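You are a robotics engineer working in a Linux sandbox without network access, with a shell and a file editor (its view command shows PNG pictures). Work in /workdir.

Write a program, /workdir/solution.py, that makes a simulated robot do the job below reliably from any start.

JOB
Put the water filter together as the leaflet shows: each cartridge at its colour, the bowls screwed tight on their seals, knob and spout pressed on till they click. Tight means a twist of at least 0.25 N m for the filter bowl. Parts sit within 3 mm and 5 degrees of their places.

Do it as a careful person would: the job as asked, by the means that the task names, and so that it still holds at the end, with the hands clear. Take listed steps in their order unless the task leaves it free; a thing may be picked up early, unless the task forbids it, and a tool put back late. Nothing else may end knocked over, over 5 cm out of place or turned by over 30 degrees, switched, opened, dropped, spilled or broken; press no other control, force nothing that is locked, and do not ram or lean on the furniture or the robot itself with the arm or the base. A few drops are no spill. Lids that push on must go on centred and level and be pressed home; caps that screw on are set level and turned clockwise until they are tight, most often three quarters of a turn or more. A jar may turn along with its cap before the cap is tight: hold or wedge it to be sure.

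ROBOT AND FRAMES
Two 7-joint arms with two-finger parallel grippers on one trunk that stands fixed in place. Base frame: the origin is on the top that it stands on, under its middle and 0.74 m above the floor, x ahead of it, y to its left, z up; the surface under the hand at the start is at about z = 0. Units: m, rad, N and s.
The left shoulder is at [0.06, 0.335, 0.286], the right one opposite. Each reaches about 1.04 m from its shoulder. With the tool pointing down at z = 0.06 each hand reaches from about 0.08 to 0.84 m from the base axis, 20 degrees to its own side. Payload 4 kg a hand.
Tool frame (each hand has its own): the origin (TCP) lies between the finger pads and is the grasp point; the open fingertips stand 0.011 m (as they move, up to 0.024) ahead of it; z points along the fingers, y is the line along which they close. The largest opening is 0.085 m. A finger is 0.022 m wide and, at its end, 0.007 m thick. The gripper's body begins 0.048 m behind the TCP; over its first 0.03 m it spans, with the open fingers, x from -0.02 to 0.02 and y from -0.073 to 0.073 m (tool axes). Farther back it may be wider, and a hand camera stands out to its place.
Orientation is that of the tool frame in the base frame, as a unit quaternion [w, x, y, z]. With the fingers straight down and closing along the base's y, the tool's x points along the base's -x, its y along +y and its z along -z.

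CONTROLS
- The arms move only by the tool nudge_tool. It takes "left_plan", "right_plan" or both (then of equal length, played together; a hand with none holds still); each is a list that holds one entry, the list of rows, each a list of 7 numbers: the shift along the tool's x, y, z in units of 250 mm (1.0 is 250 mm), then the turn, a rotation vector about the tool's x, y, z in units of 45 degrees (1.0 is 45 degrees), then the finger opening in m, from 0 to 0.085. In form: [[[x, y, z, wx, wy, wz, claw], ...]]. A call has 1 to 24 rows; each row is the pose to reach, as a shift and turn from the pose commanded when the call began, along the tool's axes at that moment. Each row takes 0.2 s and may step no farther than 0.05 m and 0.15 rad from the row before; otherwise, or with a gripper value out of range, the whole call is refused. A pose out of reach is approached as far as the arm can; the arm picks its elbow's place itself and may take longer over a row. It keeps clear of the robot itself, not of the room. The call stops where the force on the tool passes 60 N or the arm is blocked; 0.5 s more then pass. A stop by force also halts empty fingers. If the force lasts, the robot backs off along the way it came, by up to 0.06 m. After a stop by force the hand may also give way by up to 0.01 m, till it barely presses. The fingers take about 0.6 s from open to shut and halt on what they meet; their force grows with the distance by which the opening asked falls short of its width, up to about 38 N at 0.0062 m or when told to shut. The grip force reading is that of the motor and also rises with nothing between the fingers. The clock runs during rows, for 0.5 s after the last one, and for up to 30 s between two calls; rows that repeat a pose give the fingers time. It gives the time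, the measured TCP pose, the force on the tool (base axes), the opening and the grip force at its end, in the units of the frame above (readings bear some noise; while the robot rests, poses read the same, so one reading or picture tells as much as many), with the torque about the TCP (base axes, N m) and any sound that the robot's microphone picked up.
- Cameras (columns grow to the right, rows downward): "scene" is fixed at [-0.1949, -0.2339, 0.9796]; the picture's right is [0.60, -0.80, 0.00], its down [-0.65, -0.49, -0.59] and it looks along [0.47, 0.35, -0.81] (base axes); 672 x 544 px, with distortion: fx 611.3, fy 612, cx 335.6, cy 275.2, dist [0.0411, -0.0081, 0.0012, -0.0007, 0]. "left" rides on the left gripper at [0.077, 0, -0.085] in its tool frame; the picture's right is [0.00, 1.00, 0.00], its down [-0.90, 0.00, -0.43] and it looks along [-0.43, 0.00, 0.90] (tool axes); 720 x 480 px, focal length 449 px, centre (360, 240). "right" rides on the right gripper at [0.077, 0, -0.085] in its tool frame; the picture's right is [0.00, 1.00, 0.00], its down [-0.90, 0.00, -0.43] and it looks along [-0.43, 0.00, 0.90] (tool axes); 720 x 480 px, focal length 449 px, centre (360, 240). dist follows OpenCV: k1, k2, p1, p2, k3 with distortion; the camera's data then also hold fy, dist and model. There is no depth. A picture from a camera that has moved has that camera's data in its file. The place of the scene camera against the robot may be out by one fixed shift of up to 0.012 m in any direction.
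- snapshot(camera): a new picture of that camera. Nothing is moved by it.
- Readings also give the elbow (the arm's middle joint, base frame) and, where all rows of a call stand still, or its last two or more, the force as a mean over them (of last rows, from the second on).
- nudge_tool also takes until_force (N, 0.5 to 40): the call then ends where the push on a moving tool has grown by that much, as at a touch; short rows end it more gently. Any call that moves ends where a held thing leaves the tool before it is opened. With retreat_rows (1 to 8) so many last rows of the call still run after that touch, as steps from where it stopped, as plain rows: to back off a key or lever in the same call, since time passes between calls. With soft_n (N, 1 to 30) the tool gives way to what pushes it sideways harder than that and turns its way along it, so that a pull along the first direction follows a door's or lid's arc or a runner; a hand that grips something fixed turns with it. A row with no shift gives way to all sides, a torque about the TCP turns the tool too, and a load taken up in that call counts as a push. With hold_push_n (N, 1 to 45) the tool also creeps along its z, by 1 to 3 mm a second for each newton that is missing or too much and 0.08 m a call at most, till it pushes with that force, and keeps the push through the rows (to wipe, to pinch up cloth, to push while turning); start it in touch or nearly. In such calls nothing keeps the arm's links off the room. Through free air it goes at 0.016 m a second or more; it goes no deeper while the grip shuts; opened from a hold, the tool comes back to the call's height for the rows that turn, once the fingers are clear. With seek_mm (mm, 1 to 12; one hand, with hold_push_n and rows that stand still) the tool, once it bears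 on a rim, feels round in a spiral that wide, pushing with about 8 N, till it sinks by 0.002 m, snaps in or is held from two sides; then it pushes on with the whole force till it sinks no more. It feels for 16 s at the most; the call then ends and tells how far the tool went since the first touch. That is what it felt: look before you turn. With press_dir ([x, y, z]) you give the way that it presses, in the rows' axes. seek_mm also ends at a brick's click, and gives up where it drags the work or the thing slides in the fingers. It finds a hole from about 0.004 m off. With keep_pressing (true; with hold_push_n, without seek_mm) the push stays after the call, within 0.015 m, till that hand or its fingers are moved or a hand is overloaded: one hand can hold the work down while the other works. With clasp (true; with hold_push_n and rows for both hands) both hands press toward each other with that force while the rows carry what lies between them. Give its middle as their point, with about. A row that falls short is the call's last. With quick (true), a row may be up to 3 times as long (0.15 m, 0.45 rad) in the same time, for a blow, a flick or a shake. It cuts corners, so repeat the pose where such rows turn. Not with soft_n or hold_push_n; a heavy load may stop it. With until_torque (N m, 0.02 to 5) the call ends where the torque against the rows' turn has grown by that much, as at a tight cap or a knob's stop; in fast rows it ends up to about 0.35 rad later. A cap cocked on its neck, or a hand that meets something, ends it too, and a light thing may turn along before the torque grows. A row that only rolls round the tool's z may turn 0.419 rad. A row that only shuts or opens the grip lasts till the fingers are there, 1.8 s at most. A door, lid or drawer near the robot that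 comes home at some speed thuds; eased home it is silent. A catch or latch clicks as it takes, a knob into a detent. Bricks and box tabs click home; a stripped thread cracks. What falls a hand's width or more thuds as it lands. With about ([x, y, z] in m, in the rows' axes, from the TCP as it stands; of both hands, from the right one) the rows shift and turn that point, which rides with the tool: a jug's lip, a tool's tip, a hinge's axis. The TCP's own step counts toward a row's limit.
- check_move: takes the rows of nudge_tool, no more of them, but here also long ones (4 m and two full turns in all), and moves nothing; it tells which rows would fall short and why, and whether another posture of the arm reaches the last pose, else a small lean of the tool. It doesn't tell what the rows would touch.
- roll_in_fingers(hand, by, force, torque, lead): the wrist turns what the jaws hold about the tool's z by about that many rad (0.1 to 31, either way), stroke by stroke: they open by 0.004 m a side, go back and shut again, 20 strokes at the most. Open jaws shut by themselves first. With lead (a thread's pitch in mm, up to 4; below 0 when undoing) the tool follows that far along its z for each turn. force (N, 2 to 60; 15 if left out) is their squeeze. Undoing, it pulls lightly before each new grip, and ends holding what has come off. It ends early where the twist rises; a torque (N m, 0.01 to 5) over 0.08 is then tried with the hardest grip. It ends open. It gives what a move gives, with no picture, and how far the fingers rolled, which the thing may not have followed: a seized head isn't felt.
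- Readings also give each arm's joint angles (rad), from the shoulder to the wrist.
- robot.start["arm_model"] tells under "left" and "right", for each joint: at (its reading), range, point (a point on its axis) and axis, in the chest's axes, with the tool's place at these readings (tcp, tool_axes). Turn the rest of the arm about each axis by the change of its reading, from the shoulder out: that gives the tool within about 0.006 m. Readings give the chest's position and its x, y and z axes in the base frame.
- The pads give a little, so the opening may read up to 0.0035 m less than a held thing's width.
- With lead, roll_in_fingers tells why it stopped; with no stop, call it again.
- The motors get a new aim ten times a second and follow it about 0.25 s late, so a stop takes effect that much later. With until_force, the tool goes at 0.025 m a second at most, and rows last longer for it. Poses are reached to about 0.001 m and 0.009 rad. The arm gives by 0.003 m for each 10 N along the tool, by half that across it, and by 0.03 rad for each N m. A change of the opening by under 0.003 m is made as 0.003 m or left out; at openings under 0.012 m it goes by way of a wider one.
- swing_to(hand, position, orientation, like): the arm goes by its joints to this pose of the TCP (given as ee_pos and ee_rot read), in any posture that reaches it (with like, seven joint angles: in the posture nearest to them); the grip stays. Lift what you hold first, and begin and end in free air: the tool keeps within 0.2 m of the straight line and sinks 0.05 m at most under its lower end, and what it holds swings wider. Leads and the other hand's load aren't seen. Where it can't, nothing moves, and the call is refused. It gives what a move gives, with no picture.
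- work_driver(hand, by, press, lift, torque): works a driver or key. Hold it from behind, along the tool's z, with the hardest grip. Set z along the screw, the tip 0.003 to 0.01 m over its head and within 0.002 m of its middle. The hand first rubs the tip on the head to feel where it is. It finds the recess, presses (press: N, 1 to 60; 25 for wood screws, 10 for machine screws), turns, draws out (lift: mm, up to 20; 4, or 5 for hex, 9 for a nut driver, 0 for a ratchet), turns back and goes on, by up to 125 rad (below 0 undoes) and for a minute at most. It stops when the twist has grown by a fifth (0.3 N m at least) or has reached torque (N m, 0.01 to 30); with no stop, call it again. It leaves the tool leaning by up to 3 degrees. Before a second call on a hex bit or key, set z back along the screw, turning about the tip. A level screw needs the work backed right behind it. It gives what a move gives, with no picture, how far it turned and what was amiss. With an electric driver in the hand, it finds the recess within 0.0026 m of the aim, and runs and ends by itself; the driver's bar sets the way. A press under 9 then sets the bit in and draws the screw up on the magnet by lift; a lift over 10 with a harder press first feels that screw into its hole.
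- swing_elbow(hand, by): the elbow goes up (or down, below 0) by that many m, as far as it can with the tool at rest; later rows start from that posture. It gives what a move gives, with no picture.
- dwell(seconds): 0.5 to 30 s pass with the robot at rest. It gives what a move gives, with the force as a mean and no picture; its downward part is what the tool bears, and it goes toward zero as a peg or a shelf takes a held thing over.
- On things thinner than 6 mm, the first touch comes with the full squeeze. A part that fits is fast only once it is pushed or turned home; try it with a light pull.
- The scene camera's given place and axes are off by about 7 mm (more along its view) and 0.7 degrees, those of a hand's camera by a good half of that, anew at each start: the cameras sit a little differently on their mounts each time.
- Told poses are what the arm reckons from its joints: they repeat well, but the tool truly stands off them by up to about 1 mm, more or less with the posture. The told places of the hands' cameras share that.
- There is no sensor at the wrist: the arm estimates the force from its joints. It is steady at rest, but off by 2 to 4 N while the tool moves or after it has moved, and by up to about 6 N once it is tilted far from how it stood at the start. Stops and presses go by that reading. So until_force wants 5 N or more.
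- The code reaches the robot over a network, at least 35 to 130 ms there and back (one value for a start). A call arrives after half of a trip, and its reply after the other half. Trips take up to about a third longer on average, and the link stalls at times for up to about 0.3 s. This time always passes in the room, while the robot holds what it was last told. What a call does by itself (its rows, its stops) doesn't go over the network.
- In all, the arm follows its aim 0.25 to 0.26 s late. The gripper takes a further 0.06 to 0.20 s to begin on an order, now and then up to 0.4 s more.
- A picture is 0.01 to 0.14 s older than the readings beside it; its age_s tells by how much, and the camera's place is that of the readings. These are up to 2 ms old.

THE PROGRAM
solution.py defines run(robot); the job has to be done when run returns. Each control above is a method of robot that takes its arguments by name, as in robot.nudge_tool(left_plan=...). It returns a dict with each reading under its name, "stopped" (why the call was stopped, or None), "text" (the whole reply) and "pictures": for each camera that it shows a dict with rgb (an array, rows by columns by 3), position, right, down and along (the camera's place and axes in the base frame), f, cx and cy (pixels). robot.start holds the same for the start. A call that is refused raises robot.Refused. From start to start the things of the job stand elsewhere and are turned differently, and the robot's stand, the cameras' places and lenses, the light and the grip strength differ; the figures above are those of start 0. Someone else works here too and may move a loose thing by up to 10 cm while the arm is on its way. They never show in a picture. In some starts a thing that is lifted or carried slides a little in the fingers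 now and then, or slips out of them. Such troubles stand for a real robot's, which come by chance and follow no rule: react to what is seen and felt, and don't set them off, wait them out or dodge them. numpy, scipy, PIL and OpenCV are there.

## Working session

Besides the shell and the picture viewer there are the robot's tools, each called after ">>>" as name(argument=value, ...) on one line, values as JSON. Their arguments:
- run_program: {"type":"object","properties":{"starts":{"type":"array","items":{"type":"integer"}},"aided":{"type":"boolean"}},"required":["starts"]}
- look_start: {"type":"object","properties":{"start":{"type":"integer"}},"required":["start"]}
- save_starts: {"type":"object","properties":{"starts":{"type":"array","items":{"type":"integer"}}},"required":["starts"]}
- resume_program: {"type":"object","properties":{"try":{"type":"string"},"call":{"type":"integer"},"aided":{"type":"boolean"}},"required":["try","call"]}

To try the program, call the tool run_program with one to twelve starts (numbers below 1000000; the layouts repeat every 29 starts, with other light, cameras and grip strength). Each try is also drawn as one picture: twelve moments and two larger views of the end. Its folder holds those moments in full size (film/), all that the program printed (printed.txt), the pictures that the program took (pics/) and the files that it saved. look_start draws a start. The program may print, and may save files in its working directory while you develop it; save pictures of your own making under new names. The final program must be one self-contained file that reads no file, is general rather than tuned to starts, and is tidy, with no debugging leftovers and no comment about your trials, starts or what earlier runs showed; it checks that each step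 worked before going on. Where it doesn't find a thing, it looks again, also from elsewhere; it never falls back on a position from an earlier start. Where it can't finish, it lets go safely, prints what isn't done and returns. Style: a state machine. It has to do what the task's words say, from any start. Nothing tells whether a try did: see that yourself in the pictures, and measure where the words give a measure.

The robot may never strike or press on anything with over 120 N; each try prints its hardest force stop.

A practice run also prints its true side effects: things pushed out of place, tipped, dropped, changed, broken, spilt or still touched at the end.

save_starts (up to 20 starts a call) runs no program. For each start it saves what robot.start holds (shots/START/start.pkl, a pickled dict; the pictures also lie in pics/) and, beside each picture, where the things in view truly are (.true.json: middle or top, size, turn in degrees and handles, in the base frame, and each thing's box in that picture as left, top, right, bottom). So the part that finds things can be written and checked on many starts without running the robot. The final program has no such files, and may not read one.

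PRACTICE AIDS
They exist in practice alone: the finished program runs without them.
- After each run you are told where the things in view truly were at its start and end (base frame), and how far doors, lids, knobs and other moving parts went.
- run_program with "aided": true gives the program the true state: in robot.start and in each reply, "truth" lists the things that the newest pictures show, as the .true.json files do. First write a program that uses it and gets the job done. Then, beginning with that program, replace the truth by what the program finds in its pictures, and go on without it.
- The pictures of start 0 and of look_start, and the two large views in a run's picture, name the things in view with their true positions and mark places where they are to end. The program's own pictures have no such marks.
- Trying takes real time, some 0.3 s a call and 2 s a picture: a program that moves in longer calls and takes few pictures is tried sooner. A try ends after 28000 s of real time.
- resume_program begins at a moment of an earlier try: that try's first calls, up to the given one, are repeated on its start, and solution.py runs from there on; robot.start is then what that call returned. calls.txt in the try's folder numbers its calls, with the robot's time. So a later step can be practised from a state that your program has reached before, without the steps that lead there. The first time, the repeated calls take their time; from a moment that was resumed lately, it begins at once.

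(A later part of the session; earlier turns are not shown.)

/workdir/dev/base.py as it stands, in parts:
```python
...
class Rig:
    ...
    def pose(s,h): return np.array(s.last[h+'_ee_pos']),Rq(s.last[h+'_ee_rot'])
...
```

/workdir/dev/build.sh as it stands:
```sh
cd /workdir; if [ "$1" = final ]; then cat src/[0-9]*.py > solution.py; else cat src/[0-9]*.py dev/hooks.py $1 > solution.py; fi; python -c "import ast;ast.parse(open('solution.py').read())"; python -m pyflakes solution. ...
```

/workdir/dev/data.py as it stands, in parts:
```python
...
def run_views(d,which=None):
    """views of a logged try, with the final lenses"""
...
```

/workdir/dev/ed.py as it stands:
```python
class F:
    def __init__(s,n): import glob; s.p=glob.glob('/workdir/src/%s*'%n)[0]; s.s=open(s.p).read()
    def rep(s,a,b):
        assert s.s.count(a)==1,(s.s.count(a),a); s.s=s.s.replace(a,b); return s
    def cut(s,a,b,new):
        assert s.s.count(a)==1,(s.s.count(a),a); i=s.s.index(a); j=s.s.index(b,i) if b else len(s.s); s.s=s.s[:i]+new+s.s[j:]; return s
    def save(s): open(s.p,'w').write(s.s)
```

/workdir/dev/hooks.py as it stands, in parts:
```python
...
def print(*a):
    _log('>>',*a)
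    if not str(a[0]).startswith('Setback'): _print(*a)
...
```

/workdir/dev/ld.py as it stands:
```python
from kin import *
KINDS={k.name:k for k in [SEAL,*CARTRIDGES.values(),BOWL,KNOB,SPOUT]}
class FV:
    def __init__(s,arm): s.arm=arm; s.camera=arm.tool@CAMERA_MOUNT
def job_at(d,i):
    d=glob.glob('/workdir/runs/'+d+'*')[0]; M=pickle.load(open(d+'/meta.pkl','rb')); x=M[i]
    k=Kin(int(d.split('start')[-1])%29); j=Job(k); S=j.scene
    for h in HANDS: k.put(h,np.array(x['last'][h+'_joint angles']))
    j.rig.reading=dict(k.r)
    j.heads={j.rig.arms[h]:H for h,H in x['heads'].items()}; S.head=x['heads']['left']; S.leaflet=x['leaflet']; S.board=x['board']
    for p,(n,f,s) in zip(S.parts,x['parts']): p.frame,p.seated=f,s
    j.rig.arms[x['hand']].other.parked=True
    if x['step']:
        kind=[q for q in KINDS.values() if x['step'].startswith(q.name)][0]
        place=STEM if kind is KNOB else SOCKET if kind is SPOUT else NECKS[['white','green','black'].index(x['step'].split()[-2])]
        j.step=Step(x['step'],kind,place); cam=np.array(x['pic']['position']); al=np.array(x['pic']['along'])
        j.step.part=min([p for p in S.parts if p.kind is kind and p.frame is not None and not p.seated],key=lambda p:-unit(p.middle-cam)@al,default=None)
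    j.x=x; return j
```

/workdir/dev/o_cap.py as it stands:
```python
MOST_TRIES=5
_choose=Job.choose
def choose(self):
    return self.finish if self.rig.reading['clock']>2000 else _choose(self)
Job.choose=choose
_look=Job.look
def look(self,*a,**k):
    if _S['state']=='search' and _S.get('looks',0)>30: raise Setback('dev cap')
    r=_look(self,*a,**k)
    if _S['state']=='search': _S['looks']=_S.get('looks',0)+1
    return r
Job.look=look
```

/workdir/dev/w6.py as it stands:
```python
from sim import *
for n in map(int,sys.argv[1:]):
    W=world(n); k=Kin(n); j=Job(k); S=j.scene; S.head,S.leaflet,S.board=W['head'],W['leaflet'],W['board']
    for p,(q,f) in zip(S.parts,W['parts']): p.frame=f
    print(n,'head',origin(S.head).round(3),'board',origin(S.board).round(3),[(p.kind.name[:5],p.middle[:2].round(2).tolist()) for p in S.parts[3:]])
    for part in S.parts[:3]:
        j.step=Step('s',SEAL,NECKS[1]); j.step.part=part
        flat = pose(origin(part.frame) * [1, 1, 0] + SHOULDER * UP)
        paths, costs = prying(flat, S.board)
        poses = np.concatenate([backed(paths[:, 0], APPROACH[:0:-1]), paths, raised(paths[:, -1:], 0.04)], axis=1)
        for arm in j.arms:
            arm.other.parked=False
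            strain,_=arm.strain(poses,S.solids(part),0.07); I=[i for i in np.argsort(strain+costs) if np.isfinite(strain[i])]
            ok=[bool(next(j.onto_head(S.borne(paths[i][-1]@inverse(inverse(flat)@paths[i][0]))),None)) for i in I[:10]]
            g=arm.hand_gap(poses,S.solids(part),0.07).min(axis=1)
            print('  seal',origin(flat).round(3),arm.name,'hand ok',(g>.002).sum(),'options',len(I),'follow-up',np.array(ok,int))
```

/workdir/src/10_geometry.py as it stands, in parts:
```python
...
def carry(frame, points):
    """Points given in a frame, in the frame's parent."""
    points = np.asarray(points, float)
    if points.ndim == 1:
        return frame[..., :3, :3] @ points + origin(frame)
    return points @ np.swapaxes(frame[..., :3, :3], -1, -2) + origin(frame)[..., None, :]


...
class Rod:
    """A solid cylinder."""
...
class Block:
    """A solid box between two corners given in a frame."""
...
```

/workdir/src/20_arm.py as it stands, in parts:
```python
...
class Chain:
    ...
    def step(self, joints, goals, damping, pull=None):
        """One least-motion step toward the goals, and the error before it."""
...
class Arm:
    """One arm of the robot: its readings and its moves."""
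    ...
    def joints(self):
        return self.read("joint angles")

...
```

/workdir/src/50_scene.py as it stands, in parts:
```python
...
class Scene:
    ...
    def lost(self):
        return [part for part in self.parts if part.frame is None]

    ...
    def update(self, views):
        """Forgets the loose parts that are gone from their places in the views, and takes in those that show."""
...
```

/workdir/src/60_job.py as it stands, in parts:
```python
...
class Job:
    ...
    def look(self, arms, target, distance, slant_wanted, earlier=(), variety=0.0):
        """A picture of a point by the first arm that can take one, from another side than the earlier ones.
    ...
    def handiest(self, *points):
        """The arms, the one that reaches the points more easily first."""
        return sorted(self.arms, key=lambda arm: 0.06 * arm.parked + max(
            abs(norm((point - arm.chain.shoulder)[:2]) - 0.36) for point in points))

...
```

View /workdir/view/m.png

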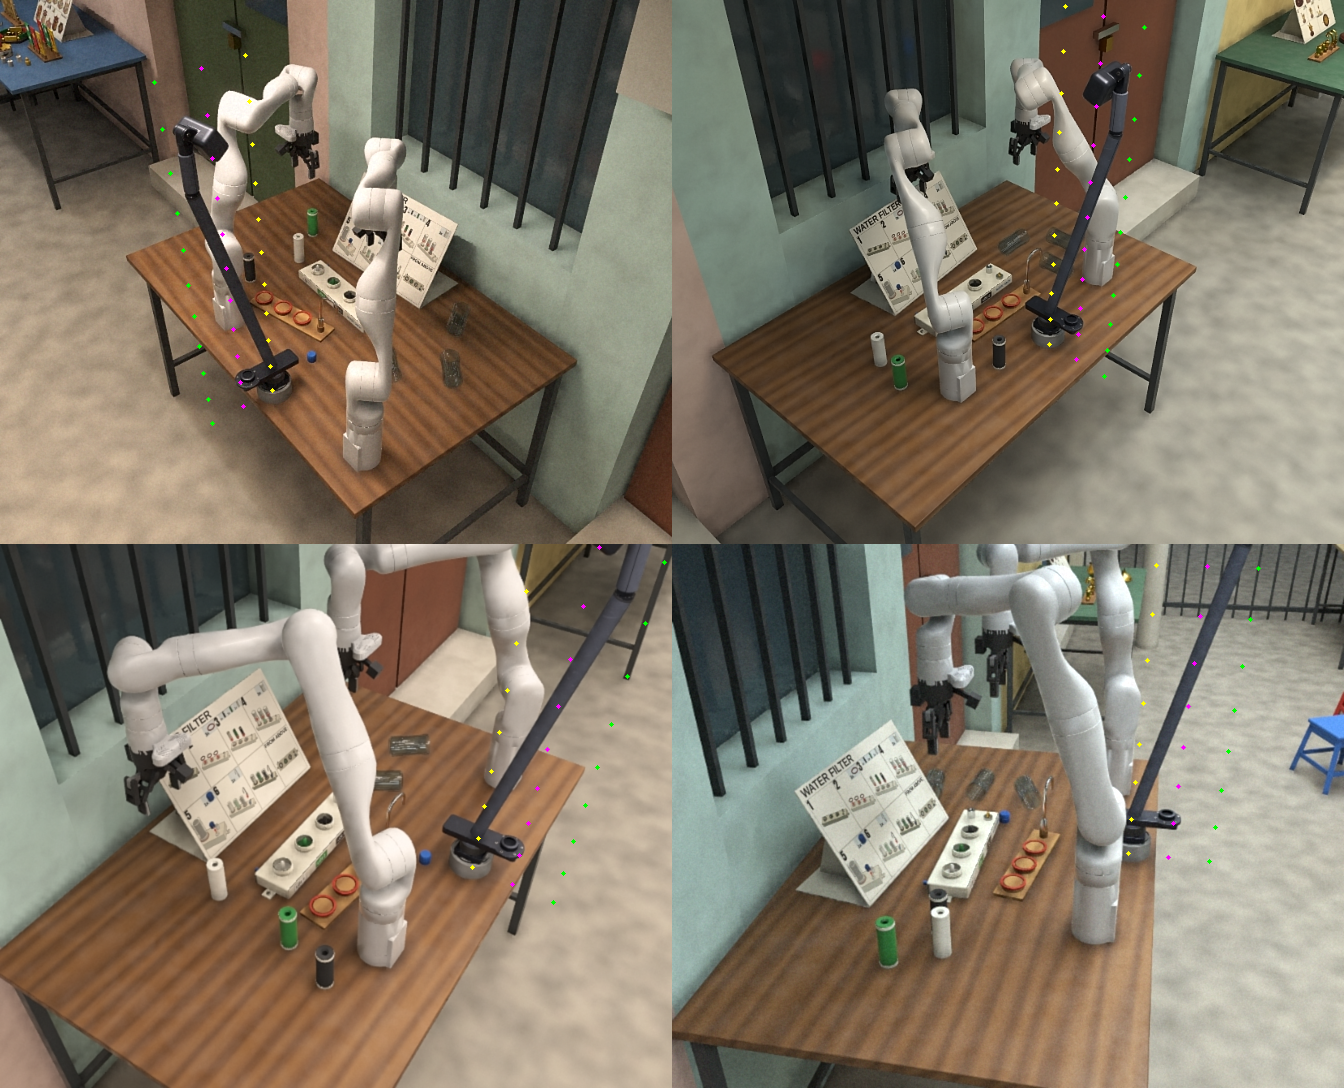

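```bash
cd /workdir/dev; cat > e_a.py <<'E'
from ed import F
F('20').cut('MAST = [','\n\n\ndef fingertip','''MAST = [Rod([0, 0, 0], [0, 0, 0.05], 0.052), Block(pose(), [-0.12, -0.03, 0.0], [0.06, 0.03, 0.125]),
        Rod([0.0, 0, 0.11], [-0.15, 0, 0.7], 0.024), Block(pose(), [-0.19, -0.08, 0.68], [-0.03, 0.08, 0.93])]''').save()
E
python e_a.py; python w6.py 3 10 17 19 24 | grep -v head;  export OMP_NUM_THREADS=1 OPENBLAS_NUM_THREADS=1; timeout 500 python sim.py $(seq 0 13) > /tmp/s16 2>&1 &  timeout 500 python sim.py $(seq 14 28) > /tmp/s20 2>&1; wait; cat /tmp/s16 /tmp/s20 | cut -c1-200
```

```text
  seal [0.292 0.281 0.02 ] left hand ok 58 options 7 follow-up [1 1 1 1 1 1 1]
  seal [0.292 0.281 0.02 ] right hand ok 53 options 10 follow-up [1 1 1 1 1 1 1 1 1 1]
  seal [0.286 0.201 0.02 ] left hand ok 32 options 0 follow-up []
  seal [0.286 0.201 0.02 ] right hand ok 32 options 21 follow-up [1 1 1 1 1 1 1 1 1 1]
  seal [0.281 0.121 0.02 ] left hand ok 20 options 0 follow-up []
  seal [0.281 0.121 0.02 ] right hand ok 20 options 17 follow-up [1 1 1 1 1 1 1 1 1 1]
  seal [0.232 0.405 0.02 ] left hand ok 67 options 6 follow-up [1 1 1 1 1 1]
  seal [0.232 0.405 0.02 ] right hand ok 60 options 4 follow-up [1 1 1 1]
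  seal [0.215 0.327 0.02 ] left hand ok 23 options 2 follow-up [1 1]
  seal [0.215 0.327 0.02 ] right hand ok 21 options 8 follow-up [1 1 1 1 1 1 1 1]
  seal [0.199 0.249 0.02 ] left hand ok 22 options 0 follow-up []
  seal [0.199 0.249 0.02 ] right hand ok 20 options 12 follow-up [1 1 1 1 1 1 1 1 1 1]
  seal [0.231 0.233 0.02 ] left hand ok 25 options 5 follow-up [1 1 1 1 1]
  seal [0.231 0.233 0.02 ] right hand ok 20 options 19 follow-up [1 1 1 1 1 1 1 1 1 1]
  seal [0.232 0.153 0.02 ] left hand ok 19 options 2 follow-up [1 1]
  seal [0.232 0.153 0.02 ] right hand ok 19 options 14 follow-up [1 1 1 1 1 1 1 1 1 1]
  seal [0.234 0.073 0.02 ] left hand ok 18 options 0 follow-up []
  seal [0.234 0.073 0.02 ] right hand ok 18 options 10 follow-up [1 1 1 1 1 1 1 1 1 1]
  seal [0.18  0.127 0.02 ] left hand ok 54 options 3 follow-up [1 1 1]
  seal [0.18  0.127 0.02 ] right hand ok 50 options 32 follow-up [1 1 1 1 1 1 1 1 1 1]
  seal [0.177 0.047 0.02 ] left hand ok 31 options 1 follow-up [1]
  seal [0.177 0.047 0.02 ] right hand ok 31 options 6 follow-up [1 1 1 1 1 1]
  seal [ 0.175 -0.033  0.02 ] left hand ok 15 options 1 follow-up [1]
  seal [ 0.175 -0.033  0.02 ] right hand ok 15 options 3 follow-up [1 1 1]
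  seal [0.212 0.103 0.02 ] left hand ok 100 options 22 follow-up [1 1 1 1 1 1 1 1 1 1]
  seal [0.212 0.103 0.02 ] right hand ok 96 options 68 follow-up [1 1 1 1 1 1 1 1 1 1]
  seal [0.224 0.024 0.02 ] left hand ok 42 options 8 follow-up [1 1 1 1 1 1 1 1]
  seal [0.224 0.024 0.02 ] right hand ok 42 options 16 follow-up [1 1 1 1 1 1 1 1 1 1]
  seal [ 0.235 -0.056  0.02 ] left hand ok 20 options 4 follow-up [1 1 1 1]
  seal [ 0.235 -0.056  0.02 ] right hand ok 20 options 5 follow-up [1 1 1 1 1]
0 None t 708 cpu 26 swings 90 wall 0.060 hand 0.060 [] []
1 None t 679 cpu 24 swings 85 wall 0.060 hand 0.060 [] []
2 None t 717 cpu 25 swings 86 wall 0.060 hand 0.060 [] []
3 None t 638 cpu 23 swings 57 wall 0.060 hand 0.060 [] []
4 None t 717 cpu 24 swings 93 wall 0.060 hand 0.060 [] []
5 None t 592 cpu 22 swings 57 wall 0.060 hand 0.060 [] []
6 None t 666 cpu 24 swings 65 wall 0.060 hand 0.060 [] []
7 None t 671 cpu 22 swings 64 wall 0.060 hand 0.060 [] []
8 None t 628 cpu 23 swings 59 wall 0.060 hand 0.060 [] []
9 None t 625 cpu 22 swings 51 wall 0.060 hand 0.060 [] []
10 None t 670 cpu 24 swings 75 wall 0.060 hand 0.049 [] []
11 None t 663 cpu 25 swings 70 wall 0.060 hand 0.060 [] []
12 None t 622 cpu 22 swings 52 wall 0.052 hand 0.059 [] []
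13 None t 689 cpu 23 swings 87 wall 0.060 hand 0.060 [] []
14 None t 653 cpu 26 swings 72 wall 0.060 hand 0.060 [] []
15 None t 711 cpu 23 swings 95 wall 0.060 hand 0.060 [] []
16 None t 517 cpu 24 swings 24 wall 0.037 hand 0.034 ['staged bowl'] []
17 None t 727 cpu 24 swings 83 wall 0.060 hand 0.060 [] []
18 None t 616 cpu 22 swings 56 wall 0.060 hand 0.046 [] []
19 None t 855 cpu 29 swings 121 wall 0.060 hand 0.060 ['staged bowl', 'staged bowl'] []
20 None t 507 cpu 19 swings 30 wall 0.045 hand 0.035 [] []
21 None t 729 cpu 24 swings 91 wall 0.060 hand 0.060 [] []
22 None t 710 cpu 24 swings 83 wall 0.060 hand 0.060 [] []
23 None t 731 cpu 26 swings 75 wall 0.060 hand 0.060 ['staged bowl'] []
24 None t 659 cpu 25 swings 71 wall 0.013 hand 0.020 [] []
25 None t 692 cpu 23 swings 98 wall 0.060 hand 0.060 [] []
26 None t 663 cpu 22 swings 75 wall 0.060 hand 0.060 [] []
27 None t 609 cpu 23 swings 67 wall 0.060 hand 0.060 [] []
28 None t 659 cpu 24 swings 63 wall 0.060 hand 0.060 [] []
```

```bash
cd /workdir; sh dev/build.sh "dev/o_cap.py"; cd dev; export OMP_NUM_THREADS=1 OPENBLAS_NUM_THREADS=1; nohup python sim.py $(for s in 1 2; do for n in $(seq 0 28); do echo $n:$((s*100+n)); done; done) > /tmp/sim1 2>&1 &
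cat /workdir/dev/sb.sh; df -h /workdir | tail -1; du -sh /workdir/runs
```

```text
for d in /workdir/runs/$1*; do echo "== $(basename $d)"; awk '/\[.*\] #/{s=$0; sub(/.*\[/,"",s); sub(/\].*/,"",s)} /#[0-9]+$/{n=$NF} /LOSE|UNSURE|hangs True|>> [^N]|!!|STAGING|Trace|Error|lost \[.+\]/{ if ($0 !~ /put together/) print substr($0,1,150) "  {" s " " n "}"}' $d/log.txt; done
/dev/vda        252G  2.1G   80G   3% /
476M	/workdir/runs
```

>>> run_program(starts=[186,187,188,189,190,191,192,193,194,195,196,197], aided=true)

```text
start 186: the program ran to its end; ended at 1294 s after 528 calls; force stops 0; side effects: none; picture: runs/036_start186/film.png
truly, at the start (base frame, m): rubber seal middle [0.264, 0.299, 0.023], turned -101.0 degrees; white cartridge middle [0.476, 0.371, 0.052], turned 97.0 degrees; rubber seal middle [0.248, 0.221, 0.023], turned -101.0 degrees; green cartridge middle [0.357, 0.407, 0.052], turned 12.0 degrees; rubber seal middle [0.232, 0.143, 0.023], turned -101.0 degrees; black cartridge middle [0.155, 0.408, 0.052], turned 152.0 degrees; filter bowl middle [0.298, -0.161, 0.028], turned -67.0 degrees; filter bowl middle [0.44, -0.117, 0.028], turned -92.0 degrees; filter bowl middle [0.342, -0.285, 0.028], turned 51.0 degrees; spout middle [0.211, 0.04, 0.086], turned -11.0 degrees; tap knob middle [0.202, -0.133, 0.013], turned -31.0 degrees; leaflet middle [0.653, -0.015, 0.133], turned -91.0 degrees; parts board middle [0.241, 0.19, 0.016], turned -101.0 degrees
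truly, at the end (base frame, m): rubber seal middle [0.394, 0.051, 0.037], turned -113.0 degrees; white cartridge middle [0.395, 0.229, 0.086], turned 71.0 degrees; rubber seal middle [0.394, 0.228, 0.037], turned -90.0 degrees; green cartridge middle [0.395, 0.141, 0.086], turned -48.0 degrees; rubber seal middle [0.394, 0.14, 0.037], turned -89.0 degrees; black cartridge middle [0.395, 0.052, 0.086], turned -35.0 degrees; filter bowl middle [0.395, 0.14, 0.093], turned 143.0 degrees; filter bowl middle [0.395, 0.228, 0.093], turned 13.0 degrees; filter bowl middle [0.395, 0.052, 0.093], turned -154.0 degrees; spout middle [0.385, -0.035, 0.111], turned -91.0 degrees; tap knob middle [0.368, -0.035, 0.055], turned -1.0 degrees
The water filter is put together.
setbacks 0

start 187: the program ran to its end; ended at 1342 s after 540 calls; force stops 0; side effects: none; picture: runs/036_start187/film.png
truly, at the start (base frame, m): rubber seal middle [0.223, 0.294, 0.023], turned -89.0 degrees; white cartridge middle [0.472, 0.33, 0.052], turned 44.0 degrees; rubber seal middle [0.224, 0.214, 0.023], turned -89.0 degrees; green cartridge middle [0.493, 0.493, 0.052], turned -13.0 degrees; rubber seal middle [0.226, 0.134, 0.023], turned -89.0 degrees; black cartridge middle [0.291, 0.415, 0.052], turned 48.0 degrees; filter bowl middle [0.238, -0.195, 0.028], turned -83.0 degrees; filter bowl middle [0.503, -0.17, 0.028], turned 93.0 degrees; filter bowl middle [0.407, -0.308, 0.028], turned 59.0 degrees; spout middle [0.228, 0.029, 0.086], turned 1.0 degrees; tap knob middle [0.188, -0.081, 0.013], turned 13.0 degrees; leaflet middle [0.627, 0.164, 0.133], turned -92.0 degrees; parts board middle [0.225, 0.182, 0.016], turned -89.0 degrees
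truly, at the end (base frame, m): rubber seal middle [0.394, 0.053, 0.037], turned -101.0 degrees; white cartridge middle [0.395, 0.228, 0.086], turned 31.0 degrees; rubber seal middle [0.394, 0.229, 0.037], turned -90.0 degrees; green cartridge middle [0.394, 0.14, 0.086], turned -62.0 degrees; rubber seal middle [0.394, 0.14, 0.037], turned -88.0 degrees; black cartridge middle [0.395, 0.053, 0.086], turned -11.0 degrees; filter bowl middle [0.395, 0.14, 0.093], turned 146.0 degrees; filter bowl middle [0.395, 0.228, 0.093], turned 15.0 degrees; filter bowl middle [0.395, 0.052, 0.093], turned -71.0 degrees; spout middle [0.385, -0.035, 0.111], turned -89.0 degrees; tap knob middle [0.368, -0.035, 0.055], turned 43.0 degrees
The water filter is put together.
setbacks 1

start 188: the program ran to its end; ended at 1240 s after 530 calls; force stops 0; side effects: none; picture: runs/036_start188/film.png
truly, at the start (base frame, m): rubber seal middle [0.29, 0.308, 0.023], turned -111.0 degrees; white cartridge middle [0.435, 0.384, 0.052], turned 87.0 degrees; rubber seal middle [0.261, 0.234, 0.023], turned -111.0 degrees; green cartridge middle [0.417, 0.494, 0.052], turned -51.0 degrees; rubber seal middle [0.233, 0.159, 0.023], turned -111.0 degrees; black cartridge middle [0.299, 0.41, 0.052], turned 10.0 degrees; filter bowl middle [0.183, -0.127, 0.028], turned 106.0 degrees; filter bowl middle [0.408, -0.152, 0.028], turned -84.0 degrees; filter bowl middle [0.455, -0.331, 0.028], turned -115.0 degrees; spout middle [0.195, 0.062, 0.086], turned -21.0 degrees; tap knob middle [0.234, -0.02, 0.013], turned 180.0 degrees; leaflet middle [0.602, 0.199, 0.133], turned -95.0 degrees; parts board middle [0.25, 0.204, 0.016], turned -111.0 degrees
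truly, at the end (base frame, m): rubber seal middle [0.394, 0.228, 0.037], turned -124.0 degrees; white cartridge middle [0.395, 0.229, 0.086], turned 65.0 degrees; rubber seal middle [0.394, 0.141, 0.037], turned -115.0 degrees; green cartridge middle [0.395, 0.14, 0.086], turned -111.0 degrees; rubber seal middle [0.394, 0.053, 0.037], turned -116.0 degrees; black cartridge middle [0.394, 0.052, 0.086], turned 47.0 degrees; filter bowl middle [0.395, 0.14, 0.093], turned 151.0 degrees; filter bowl middle [0.395, 0.228, 0.093], turned 178.0 degrees; filter bowl middle [0.395, 0.052, 0.093], turned 129.0 degrees; spout middle [0.385, -0.035, 0.111], turned -89.0 degrees; tap knob middle [0.368, -0.035, 0.055], turned -164.0 degrees
The water filter is put together.
setbacks 1

start 189: the program ran to its end; ended at 1334 s after 520 calls; force stops 0; side effects: none; picture: runs/036_start189/film.png
truly, at the start (base frame, m): rubber seal middle [0.186, 0.337, 0.023], turned -75.0 degrees; white cartridge middle [0.406, 0.452, 0.052], turned 46.0 degrees; rubber seal middle [0.207, 0.26, 0.023], turned -75.0 degrees; green cartridge middle [0.533, 0.547, 0.052], turned -144.0 degrees; rubber seal middle [0.228, 0.182, 0.023], turned -75.0 degrees; black cartridge middle [0.212, 0.464, 0.052], turned 14.0 degrees; filter bowl middle [0.311, -0.138, 0.028], turned 150.0 degrees; filter bowl middle [0.605, -0.127, 0.028], turned -57.0 degrees; filter bowl middle [0.438, -0.266, 0.028], turned -39.0 degrees; spout middle [0.255, 0.082, 0.086], turned 15.0 degrees; tap knob middle [0.157, 0.034, 0.013], turned -166.0 degrees; leaflet middle [0.641, 0.221, 0.133], turned -85.0 degrees; parts board middle [0.215, 0.229, 0.016], turned -75.0 degrees
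truly, at the end (base frame, m): rubber seal middle [0.394, 0.152, 0.037], turned -84.0 degrees; white cartridge middle [0.396, 0.328, 0.086], turned 29.0 degrees; rubber seal middle [0.395, 0.328, 0.037], turned -73.0 degrees; green cartridge middle [0.395, 0.241, 0.086], turned 175.0 degrees; rubber seal middle [0.395, 0.24, 0.037], turned -147.0 degrees; black cartridge middle [0.395, 0.152, 0.086], turned 59.0 degrees; filter bowl middle [0.395, 0.328, 0.093], turned -155.0 degrees; filter bowl middle [0.395, 0.24, 0.093], turned 152.0 degrees; filter bowl middle [0.395, 0.152, 0.093], turned 162.0 degrees; spout middle [0.385, 0.065, 0.111], turned -91.0 degrees; tap knob middle [0.368, 0.065, 0.055], turned 164.0 degrees
The water filter is put together.
setbacks 0

start 190: the program did not end by itself; ended at 176 s after 92 calls; force stops 0; side effects: none; picture: runs/036_start190/film.png
truly, at the start (base frame, m): rubber seal middle [0.404, -0.135, 0.023], turned 1.0 degrees; white cartridge middle [0.325, 0.113, 0.052], turned -33.0 degrees; rubber seal middle [0.484, -0.133, 0.023], turned 1.0 degrees; green cartridge middle [0.253, 0.111, 0.052], turned -177.0 degrees; rubber seal middle [0.564, -0.132, 0.023], turned 1.0 degrees; black cartridge middle [0.263, -0.131, 0.052], turned 59.0 degrees; filter bowl middle [0.668, -0.269, 0.028], turned -2.0 degrees; filter bowl middle [0.781, 0.087, 0.028], turned 165.0 degrees; filter bowl middle [0.982, 0.056, 0.028], turned -58.0 degrees; spout middle [0.668, -0.13, 0.086], turned 91.0 degrees; tap knob middle [0.744, -0.143, 0.013], turned 157.0 degrees; parts board middle [0.516, -0.133, 0.016], turned 1.0 degrees; leaflet middle [0.523, 0.31, 0.133], turned 3.0 degrees
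truly, at the end (base frame, m): rubber seal middle [0.404, -0.135, 0.023], turned 1.0 degrees; white cartridge middle [0.325, 0.113, 0.052], turned -33.0 degrees; rubber seal middle [0.484, -0.133, 0.023], turned 1.0 degrees; green cartridge middle [0.253, 0.111, 0.052], turned -177.0 degrees; rubber seal middle [0.564, -0.132, 0.023], turned 1.0 degrees; black cartridge middle [0.263, -0.131, 0.052], turned 59.0 degrees; filter bowl middle [0.668, -0.269, 0.028], turned -2.0 degrees; filter bowl middle [0.781, 0.087, 0.028], turned 165.0 degrees; filter bowl middle [0.982, 0.056, 0.028], turned -58.0 degrees; spout middle [0.668, -0.13, 0.086], turned 91.0 degrees; tap knob middle [0.744, -0.143, 0.013], turned 157.0 degrees; parts board middle [0.516, -0.133, 0.016], turned 1.0 degrees; leaflet middle [0.523, 0.31, 0.133], turned 3.0 degrees

start 191: the program ran to its end; ended at 1379 s after 551 calls; force stops 0; side effects: none; picture: runs/036_start191/film.png
truly, at the start (base frame, m): rubber seal middle [0.231, 0.233, 0.023], turned -89.0 degrees; white cartridge middle [0.284, 0.334, 0.052], turned 51.0 degrees; rubber seal middle [0.233, 0.153, 0.023], turned -89.0 degrees; green cartridge middle [0.423, 0.354, 0.052], turned 46.0 degrees; rubber seal middle [0.234, 0.073, 0.023], turned -89.0 degrees; black cartridge middle [0.13, 0.208, 0.052], turned -69.0 degrees; filter bowl middle [0.217, -0.292, 0.028], turned 117.0 degrees; filter bowl middle [0.509, -0.302, 0.028], turned 22.0 degrees; filter bowl middle [0.366, -0.389, 0.028], turned -6.0 degrees; spout middle [0.236, -0.031, 0.086], turned 1.0 degrees; tap knob middle [0.18, -0.084, 0.013], turned 156.0 degrees; leaflet middle [0.538, 0.022, 0.133], turned -98.0 degrees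; parts board middle [0.233, 0.121, 0.016], turned -89.0 degrees
truly, at the end (base frame, m): rubber seal middle [0.344, 0.002, 0.037], turned -95.0 degrees; white cartridge middle [0.345, 0.177, 0.086], turned 112.0 degrees; rubber seal middle [0.345, 0.178, 0.037], turned -120.0 degrees; green cartridge middle [0.346, 0.09, 0.086], turned -4.0 degrees; rubber seal middle [0.345, 0.089, 0.037], turned -133.0 degrees; black cartridge middle [0.344, 0.002, 0.086], turned -102.0 degrees; filter bowl middle [0.345, 0.178, 0.093], turned 180.0 degrees; filter bowl middle [0.345, 0.09, 0.093], turned -163.0 degrees; filter bowl middle [0.345, 0.002, 0.093], turned -169.0 degrees; spout middle [0.335, -0.085, 0.111], turned -89.0 degrees; tap knob middle [0.318, -0.085, 0.055], turned 173.0 degrees
The water filter is put together.
setbacks 0

start 192: the program ran to its end; ended at 1227 s after 503 calls; force stops 0; side effects: none; picture: runs/036_start192/film.png
truly, at the start (base frame, m): rubber seal middle [0.214, 0.311, 0.023], turned -97.0 degrees; white cartridge middle [0.44, 0.396, 0.052], turned 45.0 degrees; rubber seal middle [0.205, 0.232, 0.023], turned -97.0 degrees; green cartridge middle [0.228, 0.422, 0.052], turned -130.0 degrees; rubber seal middle [0.196, 0.152, 0.023], turned -97.0 degrees; black cartridge middle [0.111, 0.461, 0.052], turned 173.0 degrees; filter bowl middle [0.31, -0.119, 0.028], turned -58.0 degrees; filter bowl middle [0.439, -0.175, 0.028], turned 7.0 degrees; filter bowl middle [0.321, -0.288, 0.028], turned 128.0 degrees; spout middle [0.184, 0.049, 0.086], turned -7.0 degrees; leaflet middle [0.612, 0.123, 0.133], turned -91.0 degrees
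truly, at the end (base frame, m): rubber seal middle [0.345, 0.189, 0.037], turned -104.0 degrees; green cartridge middle [0.345, 0.19, 0.086], turned -99.0 degrees; rubber seal middle [0.345, 0.102, 0.037], turned -94.0 degrees; black cartridge middle [0.345, 0.102, 0.086], turned 44.0 degrees; filter bowl middle [0.345, 0.19, 0.093], turned -154.0 degrees; filter bowl middle [0.345, 0.102, 0.093], turned -139.0 degrees; spout middle [0.335, 0.015, 0.111], turned -89.0 degrees; tap knob middle [0.318, 0.015, 0.055], turned 126.0 degrees
The water filter is put together.
setbacks 0

start 193: the program ran to its end; ended at 1489 s after 615 calls; force stops 0; side effects: none; picture: runs/036_start193/film.png
truly, at the start (base frame, m): rubber seal middle [0.181, 0.126, 0.023], turned -92.0 degrees; white cartridge middle [0.293, 0.401, 0.052], turned 110.0 degrees; rubber seal middle [0.178, 0.046, 0.023], turned -92.0 degrees; green cartridge middle [0.184, 0.424, 0.052], turned -61.0 degrees; rubber seal middle [0.175, -0.033, 0.023], turned -92.0 degrees; black cartridge middle [0.03, 0.187, 0.052], turned 142.0 degrees; filter bowl middle [0.171, -0.262, 0.028], turned -88.0 degrees; filter bowl middle [0.366, -0.266, 0.028], turned 179.0 degrees; filter bowl middle [0.244, -0.391, 0.028], turned -87.0 degrees; spout middle [0.171, -0.138, 0.086], turned -2.0 degrees; tap knob middle [0.065, -0.083, 0.013], turned 139.0 degrees; leaflet middle [0.528, 0.04, 0.133], turned -84.0 degrees
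truly, at the end (base frame, m): rubber seal middle [0.296, 0.177, 0.037], turned -140.0 degrees; white cartridge middle [0.295, 0.179, 0.086], turned 59.0 degrees; rubber seal middle [0.295, 0.089, 0.037], turned -150.0 degrees; green cartridge middle [0.294, 0.09, 0.086], turned -18.0 degrees; rubber seal middle [0.296, 0.001, 0.037], turned -143.0 degrees; black cartridge middle [0.294, 0.002, 0.086], turned 98.0 degrees; filter bowl middle [0.295, 0.09, 0.093], turned -175.0 degrees; filter bowl middle [0.295, 0.178, 0.093], turned -155.0 degrees; filter bowl middle [0.295, 0.002, 0.093], turned 105.0 degrees; spout middle [0.285, -0.085, 0.111], turned -89.0 degrees; tap knob middle [0.268, -0.085, 0.055], turned -155.0 degrees
The water filter is put together.
setbacks 0

start 194: the program ran to its end; ended at 1210 s after 514 calls; force stops 0; side effects: none; picture: runs/036_start194/film.png
truly, at the start (base frame, m): rubber seal middle [0.724, 0.08, 0.023], turned -177.0 degrees; white cartridge middle [0.821, -0.006, 0.052], turned 60.0 degrees; rubber seal middle [0.645, 0.076, 0.023], turned -177.0 degrees; green cartridge middle [0.881, 0.079, 0.052], turned -16.0 degrees; rubber seal middle [0.565, 0.072, 0.023], turned -177.0 degrees; black cartridge middle [0.808, 0.104, 0.052], turned -119.0 degrees; filter bowl middle [0.214, 0.129, 0.028], turned 74.0 degrees; filter bowl middle [0.296, -0.111, 0.028], turned 14.0 degrees; filter bowl middle [0.147, -0.154, 0.028], turned 15.0 degrees; spout middle [0.46, 0.066, 0.086], turned -87.0 degrees; tap knob middle [0.476, 0.18, 0.013], turned -60.0 degrees; leaflet middle [0.484, -0.302, 0.133], turned 179.0 degrees; parts board middle [0.613, 0.074, 0.016], turned -177.0 degrees
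truly, at the end (base frame, m): rubber seal middle [0.502, -0.046, 0.037], turned 147.0 degrees; white cartridge middle [0.678, -0.045, 0.086], turned 14.0 degrees; rubber seal middle [0.677, -0.045, 0.037], turned 62.0 degrees; green cartridge middle [0.59, -0.046, 0.086], turned -34.0 degrees; rubber seal middle [0.589, -0.046, 0.037], turned 136.0 degrees; black cartridge middle [0.502, -0.045, 0.086], turned 153.0 degrees; filter bowl middle [0.59, -0.045, 0.093], turned 77.0 degrees; filter bowl middle [0.678, -0.045, 0.093], turned -6.0 degrees; filter bowl middle [0.502, -0.045, 0.093], turned 101.0 degrees; spout middle [0.414, -0.035, 0.111], turned -179.0 degrees; tap knob middle [0.415, -0.018, 0.055], turned -87.0 degrees; leaflet middle [0.484, -0.302, 0.133], turned 179.0 degrees
The water filter is put together.
setbacks 0

start 195: the program ran to its end; ended at 1334 s after 538 calls; force stops 0; side effects: none; picture: runs/036_start195/film.png
truly, at the start (base frame, m): rubber seal middle [0.217, 0.276, 0.023], turned -86.0 degrees; white cartridge middle [0.484, 0.329, 0.052], turned 94.0 degrees; rubber seal middle [0.223, 0.196, 0.023], turned -86.0 degrees; green cartridge middle [0.348, 0.44, 0.052], turned 0.0 degrees; rubber seal middle [0.229, 0.116, 0.023], turned -86.0 degrees; black cartridge middle [0.223, 0.401, 0.052], turned -150.0 degrees; filter bowl middle [0.119, -0.098, 0.028], turned 147.0 degrees; filter bowl middle [0.508, -0.167, 0.028], turned 55.0 degrees; filter bowl middle [0.36, -0.239, 0.028], turned -61.0 degrees; spout middle [0.237, 0.012, 0.086], turned 4.0 degrees; tap knob middle [0.303, -0.063, 0.013], turned -167.0 degrees; leaflet middle [0.629, 0.155, 0.133], turned -93.0 degrees; parts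 board middle [0.226, 0.164, 0.016], turned -86.0 degrees
truly, at the end (base frame, m): rubber seal middle [0.395, 0.052, 0.037], turned -105.0 degrees; white cartridge middle [0.395, 0.228, 0.086], turned 77.0 degrees; rubber seal middle [0.394, 0.228, 0.037], turned -74.0 degrees; green cartridge middle [0.395, 0.141, 0.086], turned -61.0 degrees; rubber seal middle [0.394, 0.14, 0.037], turned -69.0 degrees; black cartridge middle [0.394, 0.052, 0.086], turned -108.0 degrees; filter bowl middle [0.395, 0.14, 0.093], turned -155.0 degrees; filter bowl middle [0.395, 0.228, 0.093], turned 159.0 degrees; filter bowl middle [0.395, 0.052, 0.093], turned 150.0 degrees; spout middle [0.385, -0.034, 0.111], turned -91.0 degrees; tap knob middle [0.368, -0.035, 0.055], turned -151.0 degrees
The water filter is put together.
setbacks 1

start 196: the program ran to its end; ended at 1345 s after 543 calls; force stops 0; side effects: none; picture: runs/036_start196/film.png
truly, at the start (base frame, m): rubber seal middle [0.229, 0.318, 0.023], turned -80.0 degrees; white cartridge middle [0.459, 0.414, 0.052], turned -46.0 degrees; rubber seal middle [0.242, 0.239, 0.023], turned -80.0 degrees; green cartridge middle [0.258, 0.504, 0.052], turned -31.0 degrees; rubber seal middle [0.256, 0.16, 0.023], turned -80.0 degrees; black cartridge middle [0.395, 0.378, 0.052], turned 117.0 degrees; filter bowl middle [0.299, -0.283, 0.028], turned -107.0 degrees; filter bowl middle [0.411, -0.147, 0.028], turned 95.0 degrees; filter bowl middle [0.439, -0.306, 0.028], turned 8.0 degrees; spout middle [0.273, 0.057, 0.086], turned 10.0 degrees; tap knob middle [0.244, -0.132, 0.013], turned -159.0 degrees; leaflet middle [0.621, 0.114, 0.133], turned -92.0 degrees; parts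 board middle [0.247, 0.207, 0.016], turned -80.0 degrees
truly, at the end (base frame, m): rubber seal middle [0.394, 0.052, 0.037], turned -101.0 degrees; white cartridge middle [0.394, 0.228, 0.086], turned -71.0 degrees; rubber seal middle [0.394, 0.228, 0.037], turned -76.0 degrees; green cartridge middle [0.394, 0.14, 0.086], turned -95.0 degrees; rubber seal middle [0.396, 0.14, 0.037], turned -124.0 degrees; black cartridge middle [0.395, 0.052, 0.086], turned 73.0 degrees; filter bowl middle [0.395, 0.14, 0.093], turned 152.0 degrees; filter bowl middle [0.395, 0.228, 0.093], turned -12.0 degrees; filter bowl middle [0.395, 0.052, 0.093], turned 115.0 degrees; spout middle [0.385, -0.035, 0.111], turned -90.0 degrees; tap knob middle [0.368, -0.035, 0.055], turned -136.0 degrees
The water filter is put together.
setbacks 0

start 197: the program ran to its end; ended at 1375 s after 584 calls; force stops 0; side effects: none; picture: runs/036_start197/film.png
truly, at the start (base frame, m): rubber seal middle [0.145, 0.199, 0.023], turned -74.0 degrees; white cartridge middle [0.275, 0.333, 0.052], turned -109.0 degrees; rubber seal middle [0.167, 0.123, 0.023], turned -74.0 degrees; green cartridge middle [0.206, 0.374, 0.052], turned -95.0 degrees; rubber seal middle [0.19, 0.046, 0.023], turned -74.0 degrees; black cartridge middle [0.295, 0.243, 0.052], turned -132.0 degrees; filter bowl middle [0.208, -0.308, 0.028], turned -85.0 degrees; filter bowl middle [0.515, -0.187, 0.028], turned 124.0 degrees; filter bowl middle [0.45, -0.328, 0.028], turned 161.0 degrees; spout middle [0.219, -0.054, 0.086], turned 16.0 degrees; tap knob middle [0.245, -0.158, 0.013], turned 142.0 degrees; leaflet middle [0.583, 0.112, 0.133], turned -97.0 degrees; parts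 board middle [0.176, 0.092, 0.016], turned -74.0 degrees
truly, at the end (base frame, m): rubber seal middle [0.344, 0.002, 0.037], turned -88.0 degrees; white cartridge middle [0.346, 0.178, 0.086], turned -48.0 degrees; rubber seal middle [0.345, 0.179, 0.037], turned -72.0 degrees; green cartridge middle [0.345, 0.09, 0.086], turned -121.0 degrees; rubber seal middle [0.344, 0.09, 0.037], turned -92.0 degrees; black cartridge middle [0.345, 0.002, 0.086], turned -151.0 degrees; filter bowl middle [0.345, 0.09, 0.093], turned -161.0 degrees; filter bowl middle [0.345, 0.178, 0.093], turned 75.0 degrees; filter bowl middle [0.345, 0.002, 0.093], turned -155.0 degrees; spout middle [0.335, -0.085, 0.111], turned -90.0 degrees; tap knob middle [0.318, -0.085, 0.055], turned 141.0 degrees
The water filter is put together.
setbacks 1
```

```bash
cd /workdir; sh dev/sb.sh 036; tail -8 runs/036_start190/log.txt; tail -4 runs/036_start190/calls.txt; cat runs/036_start190/printed.txt | tail; wc -l /tmp/sim1; grep -v "\[\]$" /tmp/sim1 | cut -c1-260; pgrep -f sim.py
```

```text
== 036_start186
== 036_start187
1005.6    measure 2 0.81 UNSURE  {bowl at the black neck #62}
1009.7    measure 3 0.80 UNSURE  {bowl at the black neck #62}
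1027.5 >> Setback in pick: the bowl is not where it was.  {bowl at the black neck #66}
1033.5    LOSE bowl err [99.9, 40.0, -0.5] tilt 90/91 yawerr -49  {bowl at the black neck #67}
== 036_start188
  50.4    lost ['bowl']  { #3}
 474.5 >> Setback in pick: the white cartridge is not where it was.  {white cartridge at the white neck #43}
== 036_start189
  49.9    lost ['bowl', 'bowl']  { #3}
== 036_start190
  47.6    lost ['bowl', 'bowl', 'bowl']  { #3}
== 036_start191
  50.1    lost ['black cartridge']  { #3}
== 036_start192
== 036_start193
  53.3    lost ['black cartridge', 'bowl']  { #3}
 907.1    left hold [12.0, 0.0, 71.0] tilt 85 STAGING [188.0, -203.0, 28.0] cpu 1.0  {bowl at the green neck #66}
 951.1    measure 2 0.81 UNSURE  {bowl at the green neck #68}
1127.6    right hold [12.0, 0.0, 71.0] tilt 85 STAGING [255.0, -290.0, -1.0] cpu 1.2  {bowl at the black neck #75}
== 036_start194
 526.3    measure 2 0.75 UNSURE  {bowl at the white neck #56}
== 036_start195
 518.6 >> Setback in pick: the white cartridge is not where it was.  {white cartridge at the white neck #41}
== 036_start196
== 036_start197
 499.8 >> Setback in pick: the fingers met something on their way to the white cartridge.  {white cartridge at the white neck #42}
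 821.4    left hold [0.0, 0.0, 60.0] tilt -90 STAGING [199.0, -243.0, 28.0] cpu 0.9  {bowl at the green neck #64}
 133.8 look_closer  #17
 155.1    swing 
 158.4    swing 
 166.6    left head [509.0, 45.0, -0.4] -0.02 lens [-0.7, -1.5, 2.1] [-1.4, -2.2, -7.6]
 166.6    right head [510.4, 45.2, 0.8] -0.43 lens [-1.1, 1.0, -0.8] [2.1, -1.0, 4.6]
 166.6 examine [seal at the black neck] #21
 170.3    swing 
 173.2    swing 
89 173.3 s snapshot
90 173.8 s check_move
91 176.1 s nudge_tool
92 176.1 s snapshot
58 /tmp/sim1
19 219 t 853 cpu 42 swings 126 wall 0.060 hand 0.060 ['staged bowl', 'staged bowl'] ['pick: the left arm finds no way to a resting place']
```

```bash
cd /workdir; cat runs/036_start190/log.txt; ls runs/036_start190; cd dev; cat > w10.py <<'E'
from ld import *
import resource
j=job_at('036_start190',21); v=next(run_views('036_start190',[21])); t=time.time()
j.scene.update([v]); print(time.time()-t,[p.kind.name for p in j.scene.lost()],resource.getrusage(0).ru_maxrss/1e3)
E
timeout 200 python w10.py
```

```text
/workdir/runs/036_start190
   0.0 survey  #0
   5.5    swing 
  10.2    swing 
  19.9 take_stock  #3
  24.7    swing 
  28.5    swing 
  34.7    swing 
  47.6    left head [508.5, 46.3, 0.0] -0.84 lens [-1.5, -5.5, 1.4] [-14.0, -3.2, 5.1]
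  47.6    right head [509.8, 44.1, 0.0] 0.51 lens [0.4, -0.7, -1.3] [-3.2, -1.3, -10.1]
  47.6    lost ['bowl', 'bowl', 'bowl']
  47.6 search  #7
  89.6    swing 
  92.4    swing 
 108.6    lost []
 108.6 look_closer  #13
 126.8    swing 
 132.3    swing 
 133.8    left head [509.0, 45.0, -0.4] -0.02 lens [-0.7, -1.5, 2.1] [-1.4, -2.2, -7.6]
 133.8    right head [509.8, 44.1, 0.0] 0.51 lens [0.4, -0.7, -1.3] [-3.2, -1.3, -10.1]
 133.8 look_closer  #17
 155.1    swing 
 158.4    swing 
 166.6    left head [509.0, 45.0, -0.4] -0.02 lens [-0.7, -1.5, 2.1] [-1.4, -2.2, -7.6]
 166.6    right head [510.4, 45.2, 0.8] -0.43 lens [-1.1, 1.0, -0.8] [2.1, -1.0, 4.6]
 166.6 examine [seal at the black neck] #21
 170.3    swing 
 173.2    swing 
calls.txt
film
film.png
log.txt
meta.pkl
pics
printed.txt
solution.py
start.pkl
0.1260688304901123 [] 137.172
```

```bash
cd /workdir/dev; cat > w10.py <<'E'
from ld import *
import resource,faulthandler
faulthandler.dump_traceback_later(60,exit=True)
j=job_at('036_start190',21); v=next(run_views('036_start190',[21])); t=time.time()
Arm.snapshot=lambda s:FV(s)
part=j.step.part; print(part.middle,v.arm.name,[(a.name,a.joints.round(2)) for a in j.arms])
arms=j.handiest(part.middle, carry(j.scene.head, j.step.place)); print([a.name for a in arms])
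w=j.look(arms,part.middle,.2425,.6,[v]); print(time.time()-t,w.arm.name,resource.getrusage(0).ru_maxrss/1e3)
E
timeout 200 python w10.py; ls -la --time-style=full-iso ../runs/036_start190 ../runs/036_start190/pics | tail -14;  ls -la --time-style=full-iso ../runs/036_start191/pics | tail -3; cat ../runs/036_start190/printed.txt
```

```text
[ 0.56250526 -0.13333493  0.0231351 ] right [('left', array([0.01, 0.06, 0.02, 1.18, 0.  , 1.91, 0.01])), ('right', array([ 0.51,  0.49,  0.01,  1.73,  0.2 ,  0.75, -1.12]))]
['right', 'left']
0.28905320167541504 right 137.516
-rw-r--r-- 1 agent agent    203 1970-01-01 00:00:00.000000000 +0000 083_left.json
-rw-r--r-- 1 agent agent 489962 1970-01-01 00:00:00.000000000 +0000 083_left.png
-rw-r--r-- 1 agent agent    199 1970-01-01 00:00:00.000000000 +0000 092_right.json
-rw-r--r-- 1 agent agent 473092 1970-01-01 00:00:00.000000000 +0000 092_right.png
-rw-r--r-- 1 agent agent    195 1970-01-01 00:00:00.000000000 +0000 095_right.json
-rw-r--r-- 1 agent agent 428415 1970-01-01 00:00:00.000000000 +0000 095_right.png
-rw-r--r-- 1 agent agent    199 1970-01-01 00:00:00.000000000 +0000 101_right.json
-rw-r--r-- 1 agent agent 438970 1970-01-01 00:00:00.000000000 +0000 101_right.png
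-rw-r--r-- 1 agent agent    197 1970-01-01 00:00:00.000000000 +0000 106_right.json
-rw-r--r-- 1 agent agent 468884 1970-01-01 00:00:00.000000000 +0000 106_right.png
-rw-r--r-- 1 agent agent    203 1970-01-01 00:00:00.000000000 +0000 110_right.json
-rw-r--r-- 1 agent agent 449695 1970-01-01 00:00:00.000000000 +0000 110_right.png
-rw-r--r-- 1 agent agent    197 1970-01-01 00:00:00.000000000 +0000 113_right.json
-rw-r--r-- 1 agent agent 442366 1970-01-01 00:00:00.000000000 +0000 113_right.png
-rw-r--r-- 1 agent agent 467554 1970-01-01 00:00:00.000000000 +0000 589_left.png
-rw-r--r-- 1 agent agent    202 1970-01-01 00:00:00.000000000 +0000 603_right.json
-rw-r--r-- 1 agent agent 495983 1970-01-01 00:00:00.000000000 +0000 603_right.png
```

```bash
cd /workdir; for s in 188 195 197; do echo == $s; grep -B9 -A12 "Setback" runs/036_start$s/log.txt | grep -v swing | cut -c1-170; done; grep -n "cold" src/* | cut -c1-120
```

```text
== 188
 457.3    sits share 0.86 moved 2.0 0.4 home err [1.0, 0.4, -0.0] tilt 0/0
 457.3    refit 1 share 0.86 moved 2.0 err [-0.3, 1.2, -1.4] tilt 0/0
 457.3 examine [white cartridge at the white neck] #41
 466.8    measure 2 0.87 
 466.8    err [-0.8, 1.0, 0.0] tilt 0/0
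 466.8 plan  #43
 466.8    left hold [0.0, 0.0, 90.0] tilt -0 on head cpu 0.7
 466.8 pick  #43
 474.5    refit 1 share 0.22 moved 0.8 err [0.0, 1.0, 0.0] tilt 0/0
 474.5 >> Setback in pick: the white cartridge is not where it was.
 474.5 recover  #44
 477.7 examine [white cartridge at the white neck] #44
 486.0    measure 2 0.89 
 486.0    err [-0.5, 0.9, -0.0] tilt 0/0
 486.0 plan  #46
 486.0    left hold [0.0, 0.0, 90.0] tilt -0 on head cpu 0.8
 486.0 pick  #46
 499.3    refit 1 share 0.88 moved 0.6 err [-0.1, 0.5, -0.0] tilt 0/0
 506.2    feel short 0.5 z 89.9
 509.2    width 0.0344 38.4
 509.2 bring  #47
 512.4 lower  #47
== 195
 496.8    sits share 0.65 moved 1.9 0.6 home err [-0.5, -0.2, -0.2] tilt 0/0
 496.8    refit 1 share 0.65 moved 1.9 err [-1.1, -0.9, -1.8] tilt 1/0
 496.8 examine [white cartridge at the white neck] #39
 506.8    measure 2 0.87 
 506.8    err [-1.1, -0.7, 0.0] tilt 0/0
 506.8 plan  #41
 506.8    left hold [0.0, 0.0, 90.0] tilt -0 on head cpu 0.8
 506.8 pick  #41
 518.6    refit 1 share 0.09 moved 0.6 err [-0.7, -0.2, 0.0] tilt 0/0
 518.6 >> Setback in pick: the white cartridge is not where it was.
 518.6 recover  #42
 521.7 examine [white cartridge at the white neck] #42
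 528.6    measure 2 0.91 
 528.6    err [-0.7, -0.4, 0.0] tilt 0/0
 528.6 plan  #44
 528.6    left hold [0.0, 0.0, 90.0] tilt -0 on head cpu 0.8
 528.6 pick  #44
 533.9    refit 1 share 0.94 moved 0.3 err [-0.9, -0.3, 0.0] tilt 0/0
 539.1    feel short 0.8 z 89.7
 542.1    width 0.0351 38.7
 542.1 bring  #45
 544.5 lower  #45
== 197
 487.1    measure 2 0.87 
 487.1    err [0.8, 0.9, 0.0] tilt 0/0
 487.1 plan  #42
 487.1    left hold [0.0, 0.0, 85.0] tilt -30 on head cpu 0.8
 487.1 pick  #42
 493.9    refit 1 share 1.00 moved 0.6 err [1.5, 0.7, 0.0] tilt 0/0
 499.8    feel short 16.3 z 98.8
 499.8 >> Setback in pick: the fingers met something on their way to the white cartridge.
 499.8 recover  #43
 502.9 examine [white cartridge at the white neck] #43
 510.0    measure 2 0.89 
 510.0    err [0.8, 0.8, 0.0] tilt 0/0
 510.0 plan  #45
 510.0    left hold [0.0, 0.0, 85.0] tilt -30 on head cpu 0.8
 510.0 pick  #45
 518.5    refit 1 share 0.96 moved 1.1 err [1.9, 0.5, 0.0] tilt 0/0
 526.0    feel short 0.5 z 84.5
 529.0    width 0.0359 47.1
 529.0 bring  #46
 532.3 lower  #46
src/30_views.py:29:    cold, purple, light = (wood[0] - tints[..., 0]) / (wood[0] - neutral), *np.moveaxis(tints[..., 1:
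src/30_views.py:30:    pigment = (1 - cold) * np.exp(light)
src/30_views.py:31:    layers = {"red": ramp(purple, 0.15, 0.45) * ramp(-cold, 0.0, 0.3),
src/30_views.py:35:    layers["grey"] = plain * ramp(cold, 0.2, 0.55) * ramp(pigment, 0.6, 0.35)
src/30_views.py:37:    return light, cold, layers
src/30_views.py:49:        self.light, self.cold, self.layers = colour_layers(cv2.GaussianBlur(self.rgb, (0, 0), 0.7) + 
```

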